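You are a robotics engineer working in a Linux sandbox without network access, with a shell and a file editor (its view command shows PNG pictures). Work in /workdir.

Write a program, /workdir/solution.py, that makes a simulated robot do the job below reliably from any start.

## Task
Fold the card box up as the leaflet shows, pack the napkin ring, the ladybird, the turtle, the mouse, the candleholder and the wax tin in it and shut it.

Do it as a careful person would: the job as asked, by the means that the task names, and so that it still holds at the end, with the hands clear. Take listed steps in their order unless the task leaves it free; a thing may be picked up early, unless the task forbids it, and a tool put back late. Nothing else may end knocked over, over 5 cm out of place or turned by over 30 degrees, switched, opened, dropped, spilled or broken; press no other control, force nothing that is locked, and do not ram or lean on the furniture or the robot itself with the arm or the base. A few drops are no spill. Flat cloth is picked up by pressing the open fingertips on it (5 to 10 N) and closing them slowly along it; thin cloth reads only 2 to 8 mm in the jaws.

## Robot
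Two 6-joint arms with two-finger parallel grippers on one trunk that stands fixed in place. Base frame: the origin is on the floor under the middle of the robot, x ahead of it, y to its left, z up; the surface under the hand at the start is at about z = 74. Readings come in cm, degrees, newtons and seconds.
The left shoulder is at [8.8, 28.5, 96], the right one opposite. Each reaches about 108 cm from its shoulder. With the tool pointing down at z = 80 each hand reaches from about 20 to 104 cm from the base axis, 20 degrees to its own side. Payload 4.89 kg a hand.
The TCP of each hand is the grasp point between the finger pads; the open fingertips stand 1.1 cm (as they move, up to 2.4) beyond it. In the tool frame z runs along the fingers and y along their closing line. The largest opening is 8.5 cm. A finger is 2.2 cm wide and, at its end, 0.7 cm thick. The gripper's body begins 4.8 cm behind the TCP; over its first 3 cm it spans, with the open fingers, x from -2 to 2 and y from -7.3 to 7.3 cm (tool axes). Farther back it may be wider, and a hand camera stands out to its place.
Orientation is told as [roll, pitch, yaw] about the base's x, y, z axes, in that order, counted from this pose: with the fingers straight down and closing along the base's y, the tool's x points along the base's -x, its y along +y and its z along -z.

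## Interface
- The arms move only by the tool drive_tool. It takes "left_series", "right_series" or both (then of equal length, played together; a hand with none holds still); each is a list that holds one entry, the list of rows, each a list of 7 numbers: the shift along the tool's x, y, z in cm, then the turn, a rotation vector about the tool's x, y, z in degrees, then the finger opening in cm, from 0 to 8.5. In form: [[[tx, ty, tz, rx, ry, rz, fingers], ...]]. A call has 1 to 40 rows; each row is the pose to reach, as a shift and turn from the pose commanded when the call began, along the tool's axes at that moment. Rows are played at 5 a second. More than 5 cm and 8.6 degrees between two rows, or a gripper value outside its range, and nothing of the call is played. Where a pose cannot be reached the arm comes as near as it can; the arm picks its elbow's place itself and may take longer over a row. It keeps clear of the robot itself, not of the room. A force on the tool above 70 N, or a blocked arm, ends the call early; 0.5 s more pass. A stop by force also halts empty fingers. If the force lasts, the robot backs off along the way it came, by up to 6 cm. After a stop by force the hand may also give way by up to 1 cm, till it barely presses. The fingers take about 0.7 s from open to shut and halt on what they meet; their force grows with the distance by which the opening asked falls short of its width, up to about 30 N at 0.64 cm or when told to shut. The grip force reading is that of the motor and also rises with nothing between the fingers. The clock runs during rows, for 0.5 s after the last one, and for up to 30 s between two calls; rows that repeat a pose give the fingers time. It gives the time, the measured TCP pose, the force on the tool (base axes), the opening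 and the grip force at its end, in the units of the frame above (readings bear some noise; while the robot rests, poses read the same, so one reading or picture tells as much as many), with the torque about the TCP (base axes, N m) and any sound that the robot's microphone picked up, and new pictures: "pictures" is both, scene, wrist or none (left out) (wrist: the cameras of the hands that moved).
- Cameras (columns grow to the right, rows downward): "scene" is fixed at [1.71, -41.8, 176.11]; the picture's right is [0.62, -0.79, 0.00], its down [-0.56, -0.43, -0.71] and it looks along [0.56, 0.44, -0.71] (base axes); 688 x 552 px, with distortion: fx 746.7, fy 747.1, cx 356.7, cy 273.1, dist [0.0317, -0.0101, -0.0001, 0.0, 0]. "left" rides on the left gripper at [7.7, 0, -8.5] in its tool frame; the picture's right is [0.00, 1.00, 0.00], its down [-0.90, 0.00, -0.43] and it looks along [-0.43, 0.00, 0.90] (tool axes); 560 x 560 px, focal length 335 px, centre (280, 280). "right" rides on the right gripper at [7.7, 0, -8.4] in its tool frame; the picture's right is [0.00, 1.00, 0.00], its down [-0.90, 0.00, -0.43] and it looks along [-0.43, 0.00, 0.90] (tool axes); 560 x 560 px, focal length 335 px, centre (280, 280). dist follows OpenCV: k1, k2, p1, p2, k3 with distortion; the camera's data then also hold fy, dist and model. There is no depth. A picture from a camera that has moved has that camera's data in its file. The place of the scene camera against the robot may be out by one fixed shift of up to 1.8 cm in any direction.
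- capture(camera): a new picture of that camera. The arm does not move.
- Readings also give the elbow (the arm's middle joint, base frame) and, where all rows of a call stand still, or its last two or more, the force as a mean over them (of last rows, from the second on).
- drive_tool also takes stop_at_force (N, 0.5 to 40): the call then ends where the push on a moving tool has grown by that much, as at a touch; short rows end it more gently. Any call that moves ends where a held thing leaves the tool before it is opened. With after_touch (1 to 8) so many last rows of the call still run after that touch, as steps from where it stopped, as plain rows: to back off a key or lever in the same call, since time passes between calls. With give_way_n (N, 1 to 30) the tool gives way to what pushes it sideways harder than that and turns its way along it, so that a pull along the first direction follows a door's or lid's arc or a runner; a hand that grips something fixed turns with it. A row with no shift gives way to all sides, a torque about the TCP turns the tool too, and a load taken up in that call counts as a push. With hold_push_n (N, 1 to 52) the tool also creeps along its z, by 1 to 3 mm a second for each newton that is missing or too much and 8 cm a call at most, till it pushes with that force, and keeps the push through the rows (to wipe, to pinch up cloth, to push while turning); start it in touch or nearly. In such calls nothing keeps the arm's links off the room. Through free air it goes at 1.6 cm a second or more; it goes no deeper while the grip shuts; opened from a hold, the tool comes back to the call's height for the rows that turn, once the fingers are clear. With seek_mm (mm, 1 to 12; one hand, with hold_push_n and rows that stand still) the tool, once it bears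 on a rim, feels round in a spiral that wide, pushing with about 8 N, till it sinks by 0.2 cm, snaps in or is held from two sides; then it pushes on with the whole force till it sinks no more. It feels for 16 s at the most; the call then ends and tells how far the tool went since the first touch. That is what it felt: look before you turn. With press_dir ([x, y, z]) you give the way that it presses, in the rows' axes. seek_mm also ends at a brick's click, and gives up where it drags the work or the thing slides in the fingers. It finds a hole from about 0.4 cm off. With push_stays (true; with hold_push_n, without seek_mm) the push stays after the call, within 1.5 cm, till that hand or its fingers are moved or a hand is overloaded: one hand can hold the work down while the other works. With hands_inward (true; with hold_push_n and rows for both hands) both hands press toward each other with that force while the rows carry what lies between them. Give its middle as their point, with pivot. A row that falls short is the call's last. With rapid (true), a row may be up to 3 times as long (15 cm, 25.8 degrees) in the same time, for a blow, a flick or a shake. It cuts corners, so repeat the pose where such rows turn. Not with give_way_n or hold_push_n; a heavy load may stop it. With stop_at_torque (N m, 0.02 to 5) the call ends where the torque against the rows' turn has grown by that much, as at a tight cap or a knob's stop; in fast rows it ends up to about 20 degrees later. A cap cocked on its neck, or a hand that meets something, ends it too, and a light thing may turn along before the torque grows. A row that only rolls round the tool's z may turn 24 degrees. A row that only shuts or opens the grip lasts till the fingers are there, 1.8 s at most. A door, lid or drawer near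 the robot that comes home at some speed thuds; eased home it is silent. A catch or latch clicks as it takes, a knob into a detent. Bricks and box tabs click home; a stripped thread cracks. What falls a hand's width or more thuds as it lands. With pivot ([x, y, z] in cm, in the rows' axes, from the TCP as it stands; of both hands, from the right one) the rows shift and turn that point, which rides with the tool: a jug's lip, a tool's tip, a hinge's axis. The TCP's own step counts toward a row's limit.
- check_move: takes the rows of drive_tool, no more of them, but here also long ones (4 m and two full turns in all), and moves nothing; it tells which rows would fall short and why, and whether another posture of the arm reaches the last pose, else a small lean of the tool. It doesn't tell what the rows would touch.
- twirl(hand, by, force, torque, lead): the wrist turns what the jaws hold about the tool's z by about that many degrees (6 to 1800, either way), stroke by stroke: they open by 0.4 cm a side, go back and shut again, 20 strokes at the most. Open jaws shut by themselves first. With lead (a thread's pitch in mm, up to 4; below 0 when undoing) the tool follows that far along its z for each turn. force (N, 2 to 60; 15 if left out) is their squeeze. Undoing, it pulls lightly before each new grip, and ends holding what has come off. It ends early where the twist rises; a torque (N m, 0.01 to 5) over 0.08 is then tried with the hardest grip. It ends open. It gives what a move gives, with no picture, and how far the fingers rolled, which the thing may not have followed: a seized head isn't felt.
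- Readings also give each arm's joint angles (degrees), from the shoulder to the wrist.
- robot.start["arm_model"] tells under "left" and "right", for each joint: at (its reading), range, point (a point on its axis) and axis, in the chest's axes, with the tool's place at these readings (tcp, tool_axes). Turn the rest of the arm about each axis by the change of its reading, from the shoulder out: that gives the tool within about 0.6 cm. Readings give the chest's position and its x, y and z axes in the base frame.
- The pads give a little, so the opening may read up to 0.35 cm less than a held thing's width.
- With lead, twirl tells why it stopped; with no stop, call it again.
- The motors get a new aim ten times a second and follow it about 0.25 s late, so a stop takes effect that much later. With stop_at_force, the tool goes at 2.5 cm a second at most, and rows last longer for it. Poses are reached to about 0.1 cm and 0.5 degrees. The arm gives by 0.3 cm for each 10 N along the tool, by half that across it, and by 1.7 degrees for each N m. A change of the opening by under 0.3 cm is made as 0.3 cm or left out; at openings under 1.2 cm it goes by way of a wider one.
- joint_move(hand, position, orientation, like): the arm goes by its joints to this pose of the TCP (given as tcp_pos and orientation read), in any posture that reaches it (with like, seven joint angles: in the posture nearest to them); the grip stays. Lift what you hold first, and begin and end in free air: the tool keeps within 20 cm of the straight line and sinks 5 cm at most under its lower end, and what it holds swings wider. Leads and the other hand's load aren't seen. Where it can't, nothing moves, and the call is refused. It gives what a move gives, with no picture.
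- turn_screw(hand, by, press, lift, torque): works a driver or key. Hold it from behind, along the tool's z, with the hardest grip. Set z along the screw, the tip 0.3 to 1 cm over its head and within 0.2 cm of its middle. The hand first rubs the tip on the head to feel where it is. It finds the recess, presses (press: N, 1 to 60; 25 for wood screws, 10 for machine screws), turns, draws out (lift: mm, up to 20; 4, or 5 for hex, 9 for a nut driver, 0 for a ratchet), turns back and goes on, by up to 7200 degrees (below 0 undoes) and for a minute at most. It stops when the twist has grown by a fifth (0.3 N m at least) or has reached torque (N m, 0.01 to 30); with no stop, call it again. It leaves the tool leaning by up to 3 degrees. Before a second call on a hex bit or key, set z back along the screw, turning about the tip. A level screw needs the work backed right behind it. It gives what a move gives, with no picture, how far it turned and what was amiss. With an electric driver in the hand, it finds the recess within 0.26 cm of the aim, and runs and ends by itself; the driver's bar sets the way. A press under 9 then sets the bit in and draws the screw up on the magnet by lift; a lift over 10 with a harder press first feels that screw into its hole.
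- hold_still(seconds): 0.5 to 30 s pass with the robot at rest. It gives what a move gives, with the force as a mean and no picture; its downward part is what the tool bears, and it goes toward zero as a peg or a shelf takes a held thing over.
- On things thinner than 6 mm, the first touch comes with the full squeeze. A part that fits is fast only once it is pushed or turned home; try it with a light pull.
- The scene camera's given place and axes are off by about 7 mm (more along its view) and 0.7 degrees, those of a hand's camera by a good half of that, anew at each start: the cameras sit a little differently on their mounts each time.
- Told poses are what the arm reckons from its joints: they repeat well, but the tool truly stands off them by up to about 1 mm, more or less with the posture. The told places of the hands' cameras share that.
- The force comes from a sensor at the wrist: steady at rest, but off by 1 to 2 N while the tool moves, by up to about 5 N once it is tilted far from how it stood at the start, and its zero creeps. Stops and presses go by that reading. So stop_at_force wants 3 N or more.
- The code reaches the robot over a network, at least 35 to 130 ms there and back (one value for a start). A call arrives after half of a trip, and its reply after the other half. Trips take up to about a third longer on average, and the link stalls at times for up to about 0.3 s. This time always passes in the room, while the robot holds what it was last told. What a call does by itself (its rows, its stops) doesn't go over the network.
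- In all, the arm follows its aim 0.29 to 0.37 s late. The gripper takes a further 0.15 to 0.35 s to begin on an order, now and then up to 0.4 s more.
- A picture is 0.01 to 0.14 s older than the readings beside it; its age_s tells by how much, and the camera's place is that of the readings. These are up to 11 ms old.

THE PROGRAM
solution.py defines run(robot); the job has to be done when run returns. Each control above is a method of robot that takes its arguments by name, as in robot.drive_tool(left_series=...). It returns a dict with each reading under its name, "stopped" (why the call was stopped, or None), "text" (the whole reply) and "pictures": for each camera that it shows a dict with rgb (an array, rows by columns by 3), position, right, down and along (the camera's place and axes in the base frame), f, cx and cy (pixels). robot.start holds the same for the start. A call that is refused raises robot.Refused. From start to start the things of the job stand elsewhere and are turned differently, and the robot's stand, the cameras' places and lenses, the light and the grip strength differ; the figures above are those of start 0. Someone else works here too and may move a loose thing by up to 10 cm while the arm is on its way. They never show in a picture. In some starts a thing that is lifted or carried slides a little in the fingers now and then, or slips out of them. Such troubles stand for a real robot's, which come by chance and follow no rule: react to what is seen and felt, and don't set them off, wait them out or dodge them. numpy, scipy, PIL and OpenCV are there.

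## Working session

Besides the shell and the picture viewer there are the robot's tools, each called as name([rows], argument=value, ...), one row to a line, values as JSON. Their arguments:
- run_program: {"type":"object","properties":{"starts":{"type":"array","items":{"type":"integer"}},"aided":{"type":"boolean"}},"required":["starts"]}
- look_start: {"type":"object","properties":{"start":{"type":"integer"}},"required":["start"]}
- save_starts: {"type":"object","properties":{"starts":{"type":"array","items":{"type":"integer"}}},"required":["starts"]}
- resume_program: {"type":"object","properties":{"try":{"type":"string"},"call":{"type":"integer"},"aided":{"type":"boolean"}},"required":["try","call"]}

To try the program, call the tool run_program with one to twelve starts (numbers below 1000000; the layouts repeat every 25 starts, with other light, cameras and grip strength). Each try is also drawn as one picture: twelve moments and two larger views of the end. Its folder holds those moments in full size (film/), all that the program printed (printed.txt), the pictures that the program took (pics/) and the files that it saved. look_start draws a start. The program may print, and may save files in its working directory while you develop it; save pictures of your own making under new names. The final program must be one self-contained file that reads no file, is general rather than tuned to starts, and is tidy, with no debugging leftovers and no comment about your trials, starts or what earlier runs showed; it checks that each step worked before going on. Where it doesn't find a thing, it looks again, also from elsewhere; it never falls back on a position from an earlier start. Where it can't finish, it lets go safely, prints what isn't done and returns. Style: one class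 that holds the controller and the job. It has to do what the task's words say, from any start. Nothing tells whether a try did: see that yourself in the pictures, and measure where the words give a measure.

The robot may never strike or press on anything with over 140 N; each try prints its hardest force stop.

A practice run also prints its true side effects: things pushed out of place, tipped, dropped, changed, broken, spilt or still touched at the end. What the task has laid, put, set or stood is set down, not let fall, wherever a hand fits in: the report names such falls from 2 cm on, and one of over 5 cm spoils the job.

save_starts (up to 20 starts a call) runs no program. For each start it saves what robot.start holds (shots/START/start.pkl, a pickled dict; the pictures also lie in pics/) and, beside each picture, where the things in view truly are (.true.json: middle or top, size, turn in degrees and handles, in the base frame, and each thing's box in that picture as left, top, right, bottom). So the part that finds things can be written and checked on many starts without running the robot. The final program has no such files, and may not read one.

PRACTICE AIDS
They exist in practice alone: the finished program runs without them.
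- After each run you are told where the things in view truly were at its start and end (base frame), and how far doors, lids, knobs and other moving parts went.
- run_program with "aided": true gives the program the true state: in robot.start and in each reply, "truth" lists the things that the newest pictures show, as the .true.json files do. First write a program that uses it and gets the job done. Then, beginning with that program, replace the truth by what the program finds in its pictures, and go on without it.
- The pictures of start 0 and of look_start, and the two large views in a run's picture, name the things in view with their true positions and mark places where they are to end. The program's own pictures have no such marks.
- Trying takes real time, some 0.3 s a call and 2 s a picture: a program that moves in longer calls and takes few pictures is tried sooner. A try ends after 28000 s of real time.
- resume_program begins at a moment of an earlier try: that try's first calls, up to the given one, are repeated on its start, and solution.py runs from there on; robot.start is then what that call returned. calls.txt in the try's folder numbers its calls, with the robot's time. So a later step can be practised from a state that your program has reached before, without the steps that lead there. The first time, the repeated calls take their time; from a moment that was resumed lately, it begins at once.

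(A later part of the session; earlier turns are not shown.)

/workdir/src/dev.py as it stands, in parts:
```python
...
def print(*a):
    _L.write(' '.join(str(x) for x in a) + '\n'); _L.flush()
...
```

```bash
cd /workdir && sed -n 960,1443p solution.py
```

```text
        hinge = np.array([9.15 * su, 8.32 * sv])
        lean = self.leaned(hand, self.at(*(hinge + [4.2 * su, 0]), 7), 0.4)[4:6]
        axes = spin(-UP * self.box[2]) @ attitude(posed(UP, self.box[2], lean))
        corners = np.array([(x * a, y * b, -back) for a in (-1, 1) for b in (-1, 1) for x, y, back in (
            (1.1, 0.65, 0), (1.1, 0.65, 3.6), (0.75, 1.3, 1), (0.75, 1.3, 3.6))]) @ axes[:2].T

        def arc(angle, z=1.0):
            c, s = unit(angle)
            radial, normal = np.array([-su * s, sv * c]), np.array([su * c, sv * s])
            centre = hinge + 3.4 * radial + (0.15 + max(-corners @ normal)) * normal
            return posed(np.r_[to_world(self.box, centre), self.table + z], self.box[2], lean)

        self.travel(hand, arc(-58), 7)
        self.go(hand, *map(arc, np.linspace(-58, top, 20)), *[arc(top)] * 16)
        self.go(hand, *map(arc, np.linspace(top, 65, 6)), arc(65, 7))
        self.fold[name] = 88.0

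    def fold_ears(self, end):
        """Folds both back ears with the left hand or both front ears with the right.

        If the box slides during a swing, the ear is left short and would jam its wall; it is swung again.
        """
        names = [f"{side} {end} ear" for side in SIDES]
        if end == "back":
            hand, top, look = "left", 160, partial(self.inspect, "left", 0, 6, -90)
            self.brace(0, -5)
        else:
            hand, top, look = "right", 157, partial(self.inspect, "right", 3, -9, 0)
            self.hold_for_front()
        look({name: self.fold[name] for name in names})
        for name in names:
            for _ in range(3):
                before = to_world(self.box, PANELS[name][3][0])
                self.swing_ear(hand, name, top)
                look({name: self.fold[name]})
                slide = to_local(self.box, before) - PANELS[name][3][0]
                if self.fold[name] > 65 and abs(slide[0]) < 0.25:
                    break
            else:
                raise RuntimeError(f"the {name} still stands out")

    def hold_for_front(self):
        self.travel("right", self.leaned("right", self.at(0, -17, 14)))
        self.hold("left", self.at(0, 5, CARD, -90, 20, 90, jaw=2), against=(0, -5))

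    def pusher(self, v, z, jaw=0, lean=2):
        """The pose with the outer face of the leading finger v behind the front wall's hinge."""
        return self.at(0, v - 8.65, z, 0, lean, 90, jaw, jaw / 2 + 0.65)

    def start_front(self):
        """Lifts the flat front wall's edge and feels for it. Gives how far it is off its seen place."""
        self.lift_edge("right", (0, -13.7), (0, -1), 5.2, 0, 55, 14)
        self.fold.update(rim=14.0, inner=2.0)
        self.inspect("right", 3, -11, 0)
        self.travel("right", self.pusher(-11.4, 2.5), 7)
        self.go("right", self.pusher(-11.4, 0.15), step=1)
        self.tare("right")
        for v in np.arange(-10.6, -9, 0.2):
            self.go("right", self.pusher(v, 0.15), step=0.3)
            if self.force("right") @ self.along(0, -1, 0) > 4:
                return v + 9.88
        raise RuntimeError("the front wall's edge is not felt")

    def look_at_front(self, v):
        """Looks how the front wall stands: rolled, sprung back or flat."""
        view = self.view_from("right", self.at(3, v, 23, jaw=OPEN), 12)
        self.guess_folds([view], FRONT)
        self.fit_box([view], unsure=FRONT if 5 < self.fold["front"] < 80 else ())

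    def raise_front(self):
        """Pushes the front wall upright and brings the leading finger down on top of the inner wall."""
        offset = 0
        if self.fold["front"] < 12 and self.fold["rim"] < 35:
            offset = self.start_front()
        else:
            self.travel("right", self.pusher(-11.4, 1), 11)
        if self.fold["rim"] + self.fold["inner"] < 45:
            marks = [(offset - r * c, max(0.1, 0.15 + r * s - below)) for (c, s), r, below in (
                (unit(20), 9.75, 1.6), (unit(30), 9.65, 1.6), (unit(40), 9.6, 1.8), (unit(52), 9.6, 2.1),
                (unit(65), 9.6, 2.3))]
            marks += [(-2.2, 7.3), (0, 7.8, 1.5), (2, 7.6, 3), (3.3, 6.8, 4.4), (4.1, 5.3, 4.4)]
        else:  # a wall that is already curled is pushed low down, and the hand leans to back it meanwhile
            marks = [(-7.5, 0.6, 0, -10), (-4, 0.8, 0, -15), (-2, 2, 0, -25), (-0.4, 3.6, 1.8, -34),
                     (-0.1, 5.3, 1.9, -34), (0.5, 6, 2, -34), (2.5, 6.15, 3, -34), (4.3, 6.05, 4.9, -34)]
        self.go("right", *[self.pusher(*mark) for mark in marks], step=0.4)

    def fold_front(self):
        """Raises the front wall, rolls the inner wall over the ears and squeezes its tabs into their slots."""
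        self.hold_for_front()
        self.look_at_front(-11)
        if self.fold["front"] > 80:
            return
        self.raise_front()
        self.sounds = ""

        # The outer finger backs the front wall while the inner one rolls the inner wall down.
        for angle, radius, down, outer in ((10, 3.2, 7, -9.3), (25, 3.3, 9, -9.0), (40, 3.5, 9, -8.85),
                                           (52, 3.7, 7, -8.85), (62, 3.9, 5, -8.85), (70, 4.0, 2, -8.85)):
            c, s = unit(angle)
            inner = -7.96 + radius * c + 0.15 * s
            pose = self.at(0, (inner + outer) / 2, 4.97 - radius * s + 0.15 * c, jaw=inner - outer)
            self.go("right", shifted(pose, -self.give("right", UP * down)), step=0.3)
        for light in (0.8, 0.9, 0.7, 0.8, 0.6, 0.9, 0.7):
            for jaw, z in ((1.8, 1.0), (1.3, 1.3), (0, 1.5), (light, 1.5), (light, 0.8)):
                self.go("right", *[opened(self.at(0, -8.35, z, jaw=1.2), jaw)] * 3)
            if self.sounds.count("click") >= 2:
                break
        self.grip("right", 3)
        self.go("right", self.at(0, -8.35, 8, jaw=3))
        self.fold.update(zip(FRONT, ROLLED))
        self.look_at_front(-3)
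        if self.fold["front"] < 80:
            raise RuntimeError(f"the front wall does not stay up ({self.sounds.count('click')} tabs heard)")

    def hold_front_wall(self):
        self.hold("right", self.at(0, -7.9, WALL - 0.15, 0, 40, -90), 15)

    def raise_back(self):
        """Takes the lid by its flap and swings it up about the back wall's hinge, creasing that."""
        look = partial(self.inspect, "left", 0, 16, -90, height=27)
        self.hold_front_wall()
        look({"back": self.fold["back"]})
        flap = self.fold["flap"]

        def pinch(angle, jaw, off=0.0):
            v, z = to_world((8.65, 0.15, angle), [21.11, 0] + (2.2 + off) * unit(flap))
            return opened(self.at(0, v, z, 0, angle + flap - 90, -90), jaw)

        start = self.fold["back"] + self.fold["lid"]
        if start < 15:
            self.travel("left", pinch(start, 2.5, 5), 12)
            self.go("left", pinch(start, 2.5), step=2)
            self.grip("left", 0)
            self.go("left", *[pinch(angle, 0) for angle in np.linspace(start, 70, 18)])
            self.wait(2)
            self.go("left", *[pinch(angle, 0) for angle in np.linspace(70, 28, 8)])
            self.grip("left", 3)
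            self.go("left", pinch(28, 3, 6))
            self.fold["back"] = 22.0
            look({"back": 22})
        if self.fold["back"] + self.fold["lid"] < 15:
            raise RuntimeError("the back wall does not stay up")

    def swing_lid(self):
        """The left hand brings the lid over and backs the back wall; the right tucks the flap in."""
        jaw = 7.0
        self.hold_front_wall()
        self.inspect("left", 0, 16, -90, height=27)
        flap, bent = self.fold["flap"], np.clip(self.fold["lid"], 8, 46)

        def under(angle):
            """One finger under the lid. It pushes near the hinge till the back wall is up, or the wings would jam."""
            marks = (55, 72, 88, 88 + bent, 100 + 0.82 * bent)
            reach = np.interp(angle, marks, (13.7, 10.8, 2, 2, 6.6))
            width = np.interp(angle, marks, (0, 3.6, 4, 4, jaw))
            back = min(angle - np.interp(angle, [20, 70], [0, bent]), 90)
            clear = 0.15 + 0.33 * abs(unit(-48) @ unit(angle - 90))
            v, z = [8.65, 0.15] + 4.82 * unit(back) + reach * unit(angle) + clear * unit(angle - 90)
            return self.at(0, v, z, 0, 48, 90, width, -width / 2 - 0.33)

        def astride(angle):
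            """One finger on the lid, the other behind the back wall."""
            c, s = unit(angle)
            lean = 180 - angle + np.degrees(np.arcsin((0.15 - 0.15 * s - 0.97 * c) / jaw))
            return self.at(0, 8.8, 4.0, 0, lean, 90, jaw, jaw / 2)

        def tuck(angle, fold, depth=2.8, off=0.0):
            """The right fingertip on the flap's outer face."""
            v, z = ([8.65, 4.97] + 16.29 * unit(angle) + depth * unit(angle + fold)
                    + (0.15 + off) * unit(angle + fold - 90))
            return self.at(0, v, z, 0, 40, -90, across=0.45)

        self.travel("left", self.at(0, 35, 8, 0, 48, 90), 24)
        self.go("left", self.at(0, 32, 1.5, 0, 48, 90), self.at(0, 26.5, 1.5, 0, 48, 90))
        self.go("left", *map(under, np.r_[13:70:3, 70:139:2]), astride(142), astride(145))
        self.fold.update(back=90.0, lid=55.0)
        self.go("right", shifted(self.aim["right"], UP), self.at(0, -16, 9, 0, 40, -90))
        self.go("left", *map(astride, np.linspace(145, 162, 6)))
        self.go("right", self.at(0, -14, 13, 0, 40, -90), tuck(162, flap, off=1.5))
        self.go("right", *[tuck(162, fold) for fold in np.linspace(flap, 110, 14)])
        for angle, fold, depth in ((165, 107, 2.8), (167, 104, 2.7), (170, 100, 1.9), (173, 97, 1.1)):
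            self.play({"left": [astride(angle)], "right": [tuck(angle, fold, depth)]}, step=0.25, swing=1)
        self.go("right", self.at(0, -11, 7, 0, 40, -90), step=1)
        self.go("left", astride(176), astride(179), swing=1)
        self.go("right", self.at(0, -10, 9, 0, 40, -90), self.at(0, -7.2, 7, 0, 40, -90))
        self.go("right", self.at(0, -7.2, 5.0, 0, 40, -90), step=0.2)
        self.go("left", self.at(0, 9.8, 4.5, 0, 15, 90, jaw, jaw / 2), self.at(0, 14, 20, jaw=jaw))
        self.go("right", shifted(self.aim["right"], UP))
        self.fold.update(zip(LID, SHUT))

    def shut_lid(self):
        if self.fold["back"] + self.fold["lid"] < 165:
            self.swing_lid()
        else:
            self.travel("right", self.at(0, -6.5, 10, 0, 15, -90), 14)
            self.go("right", *[self.at(0, -6.5, WALL - 0.1, 0, 15, -90)] * 5, step=0.3)
        views = []
        for hand, other, pose in (("left", "right", (0, 4, 24, -90)), ("right", "left", (-7, -3, 18, 0, 30, 180))):
            self.park(other)
            views.append(self.view_from(hand, self.at(*pose, jaw=OPEN)))
        self.guess_folds(views, LID, SHUT)
        self.fit_box(views)
        self.guess_folds(views, LID, SHUT)
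        if self.fold["back"] + self.fold["lid"] < 179:
            raise RuntimeError("the lid does not stay shut")
    # ------------------------------------------------------------------ handling the things

    def floor_under(self, place):
        """The height over the table of what a thing stands on."""
        return CARD if gap(to_local(self.box, place[:2]), 9.2, 8.7) < 0 else 0.0

    def obstacles(self, name):
        """Plane points of the low things other than this one, and of the box's standing panels."""
        walls = self.box_points()
        low = np.vstack([self.clutter, self.thing_points(self.things.keys() - {name})])
        return low, walls[walls[:, 2] > self.table + 3, :2]

    @staticmethod
    def finger_room(place, jaw, low, walls):
        """The room left round the fingers when they stand at place (x, y, yaw) with this opening."""
        return min(gap(to_local(place, low), 1.1, jaw / 2 + 1.2).min(initial=9),
                   gap(to_local(place, walls), 1.5, jaw / 2 + 2.2).min(initial=9))

    def arm_fits(self, hand, pose, panels):
        """Whether a pose is reached with hand, camera and wrist off the table, the panels and the leaflets."""
        parts = np.array([(0, 7.3, -5), (0, -7.3, -5), (9.5, 2.5, -8.4), (9.5, -2.5, -8.4), (-4, 0, -10)])
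        parts = pose[:3] + parts @ attitude(pose).T
        heights = parts[:, 2] - self.table
        feet = parts[:, :2] - np.outer(heights, [0.45, 0])  # the leaflets lean away from the robot
        return (self.reaches(hand, pose, 0.4) and heights.min() > 5.5
                and cdist(self.tall, feet).min(initial=9) > 1.5 and cdist(panels, parts).min() > 1.2
                and cdist(panels, self.wrist(hand, pose)[0]).min() > 8)

    def plan_grasp(self, name, square):
        """The best hand and pose to take a thing, and its width in the jaws; None if there is none.

        A square grasp, as packing needs, is across the thing's width with the right hand upright.
        For a far thing the hand leans; at the end of its reach it takes the thing short of its middle.
        """
        thing, place = THINGS[name], self.things[name]
        period = {"oval": 180, "hexagon": 60}.get(thing["shape"], 15)
        low, walls = self.obstacles(name)
        panels = self.box_points()
        squeeze = 0.6 if self.floor_under(place) else 0  # things in the box may be nudged a little
        options = []
        for hand in ["right"] if square or squeeze else HANDS:
            for yaw in place[2] + np.arange(-360, 361, 15):
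                skew = wrap(yaw - place[2], period)
                span = np.hypot(*(unit(skew)[::-1] * thing["size"]))
                room = self.finger_room(np.r_[place[:2], yaw], span + 0.7, low, walls)
                if room < -squeeze or (square and abs(skew) > 1):
                    continue
                way = unit(yaw) * np.sign(unit(yaw) @ (self.shoulder(hand)[:2] - place[:2]))
                jaw = min(span + 0.7 + 2 * np.clip(room - 0.3, 0, 0.8), OPEN)
                for short, lean in [(0, 0)] if square else product((0, 0.7, 1.4), range(0, 55, 3)):
                    sine = np.sin(np.radians(lean))
                    tip = np.r_[place[:2] + way * (short - sine), self.table + self.floor_under(place) + 0.45]
                    pose = opened(posed(tip + 0.8 * sine * UP, yaw, way * lean, span), jaw)
                    if self.arm_fits(hand, pose, panels):
                        cost = abs(skew) / 15 + lean / 10 + 3 * short + 4 * max(0, 1.2 - room) + (hand == "left")
                        cost += (abs(yaw - self.aim[hand][3]) + 1.5 * abs(self.posture(hand, pose)[1])) / 400
                        options.append((cost, hand, pose, span))
                        break
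        return min(options, key=lambda option: option[0])[1:] if options else None

    def pick(self, name, square):
        """Looks at a thing from just over it and takes it. Gives the hand, or None if it can't be taken so."""
        period = {"oval": 180, "hexagon": 60}.get(THINGS[name]["shape"], 1)
        settled = False
        for _ in range(5):
            grasp = self.plan_grasp(name, square)
            if grasp is None:
                return None
            if settled:
                break
            hand, pose, _ = grasp
            other = HANDS[hand == "left"]
            if np.linalg.norm(self.aim[other][:2] - pose[:2]) < 40:
                self.park(other)
            view = self.view_from(hand, shifted(pose, -11 * attitude(pose)[:, 2]), 11)
            before = self.things[name]
            score, place = self.find(name, view, before, 3.0, self.floor_under(before))
            if score < (0.35 if self.floor_under(before) else 0.5):
                raise RuntimeError(f"the {name} is not where it was")
            self.things[name] = place
            settled = np.linalg.norm(place[:2] - before[:2]) < 1 and abs(wrap(place[2] - before[2], period)) < 13
        hand, pose, span = grasp
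        self.travel(hand, shifted(pose, -6 * attitude(pose)[:, 2]), 7)
        if self.go(hand, pose, step=0.5, guard=6):
            raise RuntimeError(f"the fingers met something on the way to the {name}")
        width = self.grip(hand, 0)
        if width < 1.2 or (abs(width - span) > (1.0 if square else 2.2) and name not in self.dropped):
            raise RuntimeError(f"the {name} is not properly in the fingers")
        self.carried = hand, name, self.aim[hand].copy()
        return hand

    def carry(self, goal):
        """Carries the held thing low over the table, higher over what is in its way, and sets it down."""
        hand, name, taken = self.carried
        start = self.aim[hand]
        path = np.linspace(start, goal, int(np.linalg.norm(goal[:2] - start[:2]) + abs(goal[3] - start[3]) / 7) + 2)
        bow = np.sin(np.linspace(0, np.pi, len(path))) * min(1, np.linalg.norm(goal[:2] - start[:2]) / 20)
        path[:, 0] += bow * np.clip(self.outline[0, 0] + 12 - path[:, 0], 0, None)  # away from the table's edge
        hurdles = np.vstack([self.box_points() - UP * self.table] + [
            np.c_[points, np.full(len(points), height)]
            for points, height in ((self.clutter, 4), (self.thing_points(self.things.keys() - {name}), 2.2))])
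        tips = np.array([fingertip(pose)[:2] for pose in path])
        near = cdist(tips, hurdles[:, :2]) < 5.5
        heights = np.where(near, hurdles[:, 2], 0).max(1) + 1.8  # the thing may slide down in the fingers
        path[:, 2] = taken[2] + (heights - 1.5 * cdist(tips, tips)).max(1)
        self.go(hand, *[self.leaned(hand, pose) for pose in path], step=1.5)
        if self.reply[hand + "_width"] < 1:
            raise RuntimeError(f"the {name} has slipped out")
        if (self.go(hand, shifted(goal, 1.8 * UP), step=0.5, guard=5)
                or (self.go(hand, shifted(goal, -0.6 * UP), step=0.12, guard=3.5)
                    and self.aim[hand][2] > goal[2] + 1.7)):
            raise RuntimeError(f"the {name} met something on its way down")
        self.release()

    def release(self):
        hand, self.carried = self.carried[0], None
        self.grip(hand, self.reply[hand + "_width"] + 0.75)
        self.go(hand, self.leaned(hand, shifted(self.aim[hand], -7 * attitude(self.aim[hand])[:, 2])), step=2)

    def moved_grasp(self, hand, name, place):
        """The pose that has the held thing at place (x, y, yaw)."""
        pose, was = self.aim[hand], self.things[name]
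        turn = place[2] - was[2]
        rise = self.floor_under(place) - self.floor_under(was)
        return np.r_[to_world(place, to_local(was, pose[:2])), pose[2] + rise, pose[3] + turn,
                     to_world((0, 0, turn), pose[4:6]), pose[6]]

    def set_aside(self, name, zones):
        """Moves a thing to a free spot outside the zones where the right hand can take it squarely."""
        spots = self.grid(0, 1.0, (self.outline[0, 0], -50), (95, 10))[..., :2].reshape(-1, 2)
        low, _ = self.obstacles(name)
        margin = np.min([cdist(spots, low).min(1, initial=9) - 5.5,
                         self.inside_table(spots) - 4.5,
                         87 - np.linalg.norm(spots - self.shoulder("right")[:2], axis=1),
                         *[self.zone_gaps(*zone, spots) - 3.8 for zone in zones]], axis=0)
        spot = spots[np.argmax(np.minimum(margin, 0) - 0.02 * np.linalg.norm(spots - self.things[name][:2], axis=1))]
        hand = self.pick(name, square=False)
        if hand is None:
            raise RuntimeError(f"the {name} can't be taken")
        places = [np.r_[spot, self.things[name][2] + turn] for turn in sorted(range(-90, 91, 15), key=abs)]
        place = next((p for p in places if self.reaches(hand, self.moved_grasp(hand, name, p))), places[0])
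        self.carry(self.leaned(hand, self.moved_grasp(hand, name, place)))
        self.things[name] = place

    def choose_slot(self, name):
        """The thing's own place in the box, or the nearest one that the packed things leave free."""
        length, width = THINGS[name]["size"]
        u, v, yaw = THINGS[name]["slot"]
        others = to_local(self.box, self.thing_points([
            other for other, place in self.things.items() if other != name and self.floor_under(place)]))

        def cost(slot):
            half = np.array([length, width] if slot[2] == 0 else [width, length]) / 2
            fingers = np.array([1.5, width / 2 + 2.6] if slot[2] == 0 else [width / 2 + 2.6, 1.5])
            offset = np.abs(np.subtract(slot[:2], (0, 0.2)))
            local = to_local(slot, others)
            room = min(*([8.1, 7.3] - offset - half), *([9.0, 8.0] - offset - fingers),
                       gap(local, (length - width) / 2, 0).min(initial=9) - width / 2 - 0.2,
                       gap(local, 1.1, width / 2 + 1.3).min(initial=9))
            return 20 * max(0, 0.2 - room) + np.hypot(slot[0] - u, slot[1] - v) + (slot[2] != yaw)

        return min((np.array([u + du, v + dv, turn]) for du in np.arange(-12, 12, 0.3)
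                    for dv in np.arange(-9, 9, 0.3) for turn in (0, 90) if max(abs(u + du), abs(v + dv)) < 6.5),
                   key=cost)

    def review_contents(self, names):
        """Looks into the box and notes which of these things lie in it."""
        view = self.inspect("right", 4, 0, 0, height=19)
        for name in names:
            score, place = self.find(name, view, self.box, 8.0, CARD)
            self.packed = [other for other in self.packed if other != name]
            if score > 0.35:
                self.things[name] = place
                self.packed.append(name)

    def pack(self, name):
        """Sets a thing down in its slot. One that has fallen into the box is taken up again for that."""
        self.park("left")
        if name not in self.things or self.floor_under(self.things[name]):
            self.review_contents([*self.packed, name])
        if name not in self.things:
            raise RuntimeError(f"the {name} is not seen")
        if name in self.packed and self.attempt > 3:
            return
        hand = self.pick(name, square=True)
        if hand is None and self.floor_under(self.things[name]):
            hand = self.pick(name, square=False)
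        elif hand is None:
            self.set_aside(name, [(STAGES["lid"]["clear"], [self.box])])
            hand = self.pick(name, square=True)
        if hand:
            slot = self.choose_slot(name)
            yaw = self.box[2] + slot[2]
            turn = wrap(yaw - self.aim[hand][3], 180)
            places = [np.r_[to_world(self.box, slot[:2]), self.things[name][2] + turn + extra]
                      for extra in (0, -180, 180)]
            place = min(places, key=lambda p: max(165, abs(self.posture(hand, self.moved_grasp(hand, name, p))[1])))
            self.carry(self.leaned(hand, self.moved_grasp(hand, name, place)))
            self.things[name] = place
        self.review_contents([*self.packed, name])
        if name not in self.packed:
            raise RuntimeError(f"the {name} is not in the box")

    def pack_missing(self):
        """Makes sure that all things lie in the box, and packs again what does not."""
        self.review_contents(THINGS)
        for name in THINGS:
            if name not in self.packed:
                self.survey()
                self.pack(name)
    # ------------------------------------------------------------------ the job

    def let_go(self):
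        """Puts back what is still held, eases off what is pressed and takes both hands up."""
        self.wait(1)
        if self.carried:
            hand, name, taken = self.carried
            if self.reply[hand + "_width"] > 1:
                with suppress(RuntimeError):
                    self.carry(taken)
            if self.carried:
                self.things[name][:2] = fingertip(self.aim[hand])[:2]
                self.dropped[name] = self.things[name].copy()
                self.release()
        for hand in sorted(HANDS, key=lambda hand: self.force(hand)[2]):
            with suppress(RuntimeError):
                self.go(hand, *self.ascent(hand, 0))
                if self.reply[hand + "_width"] > 0.15:
                    self.grip(hand, self.reply[hand + "_width"] + 0.8)
            with suppress(RuntimeError):
                self.go(hand, *self.ascent(hand, 12), step=2)

    def steps(self):
        """The job, in order: what each step does, its stage, the walls that it moves and how it is done."""
        def standing(name, stage, *how):
            return f"stand the {name} up", stage, (name,), partial(self.fold_flap, name, *how)

        return [
            ("find the blank", None, (), self.calibrate),
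            *(standing(side + " side", "tray", (9.15 * u, 2.5), (-2 * u, -2), 165, 90.0) for side, u in SIDES.items()),
            *((f"fold the {end} ears in", "tray", (), partial(self.fold_ears, end)) for end in ("back", "front")),
            ("roll the front wall over", "tray", FRONT, self.fold_front),
            *(standing(side + " wing", "lid", (8.7 * u, 23.5), (-2 * u, 19), 160, 92.0) for side, u in SIDES.items()),
            standing("flap", "lid", (0, 29.76), (0, 20), 103, 58.0),  # only so far that its spring holds the lid shut
            ("raise the back wall", "lid", LID, self.raise_back),
            *((f"pack the {name}", "lid", (), partial(self.pack, name)) for name in THINGS),
            ("check the contents", "lid", (), self.pack_missing),
            ("shut the lid", "lid", LID, self.shut_lid)]

    def insist(self, what, stage, panels, action):
        """Does a step, looking again and retrying if it goes wrong. Tells whether it was done."""
        for attempt in range(TRIES):
            self.attempt, self.loose = attempt, panels if attempt else ()
            try:
                if attempt:
                    self.let_go()
                if stage and (attempt or stage != self.stage):
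                    self.take_station(stage)
                action()
                return True
            except (RuntimeError, ValueError, self.robot.Refused) as trouble:
                print(f"Trying to {what}: {trouble}.")
        return False

    def work(self):
        steps = self.steps()
        while steps and self.insist(*steps[0]):
            steps.pop(0)
        try:
            self.let_go()
            for hand in HANDS:
                self.park(hand)
        except (RuntimeError, self.robot.Refused) as trouble:
            print(f"Taking the hands away: {trouble}.")
        print("Not done: " + "; ".join(step[0] for step in steps) + "." if steps else "The box is packed and shut.")


def run(robot):
    BoxPacker(robot).work()
```

```bash
cd /workdir && for f in src/d_plan.py src/e_fold.py src/f_pack.py src/c_vision.py src/b_motion.py; do echo "== $f"; tail -n 2 $f | cat -A | cut -c1-100; done; for f in src/e_fold.py src/f_pack.py src/g_job.py src/d_plan.py; do head -n 2 $f | cat -A | cut -c1-100; done
```

```text
== src/d_plan.py
                self.drag(route[:10])$
        raise RuntimeError("the box does not get to a place where it can be worked on")$
== src/e_fold.py
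        if self.fold["back"] + self.fold["lid"] < 179:$
            raise RuntimeError("the lid does not stay shut")$
== src/f_pack.py
                self.survey()$
                self.pack(name)$
== src/c_vision.py
        self.fit_box(views, table_spread=0.01)$
$
== src/b_motion.py
        self.press(hand, self.approach(hand, contact, height), push, against)$
$
    # ------------------------------------------------------------------ folding$
$
    # ------------------------------------------------------------------ handling the things$
$
    # ------------------------------------------------------------------ the job$
$
    # ------------------------------------------------------------------ bringing the box within rea
$
```

```bash
cd /workdir && for f in src/d_plan.py src/e_fold.py src/f_pack.py; do echo >> $f; done; ./mk && cp solution.py final_092.py && rm -rf src_092 && cp -r src src_092 && python3 - <<'E'
import ast,re
s=open('solution.py').read()
t=ast.parse(s)
names=set()
for n in ast.walk(t):
    if isinstance(n,ast.FunctionDef): names.add(n.name)
    if isinstance(n,(ast.Import,ast.ImportFrom)):
        for a in n.names: names.add(a.asname or a.name)
for n in t.body:
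    if isinstance(n,ast.Assign):
        for x in ast.walk(n.targets[0]):
            if isinstance(x,ast.Name): names.add(x.id)
for n in sorted(names):
    c=len(re.findall(r'\b'+re.escape(n)+r'\b',s))
    if c<2: print('unused',n)
# unused locals
for f in ast.walk(t):
    if isinstance(f,ast.FunctionDef):
        st={x.id for x in ast.walk(f) if isinstance(x,ast.Name) and isinstance(x.ctx,ast.Store)}
        ld={x.id for x in ast.walk(f) if isinstance(x,ast.Name) and isinstance(x.ctx,ast.Load)}
        args={a.arg for a in f.args.args}
        for u in (st|args)-ld-{'_','self'}: print(f.name,'unused local',u)
print(re.findall(r'truth|open\(|pickle|VERBOSE|debug',s))
E
```

```text
1446 solution.py
unused __init__
unused run
[]
```

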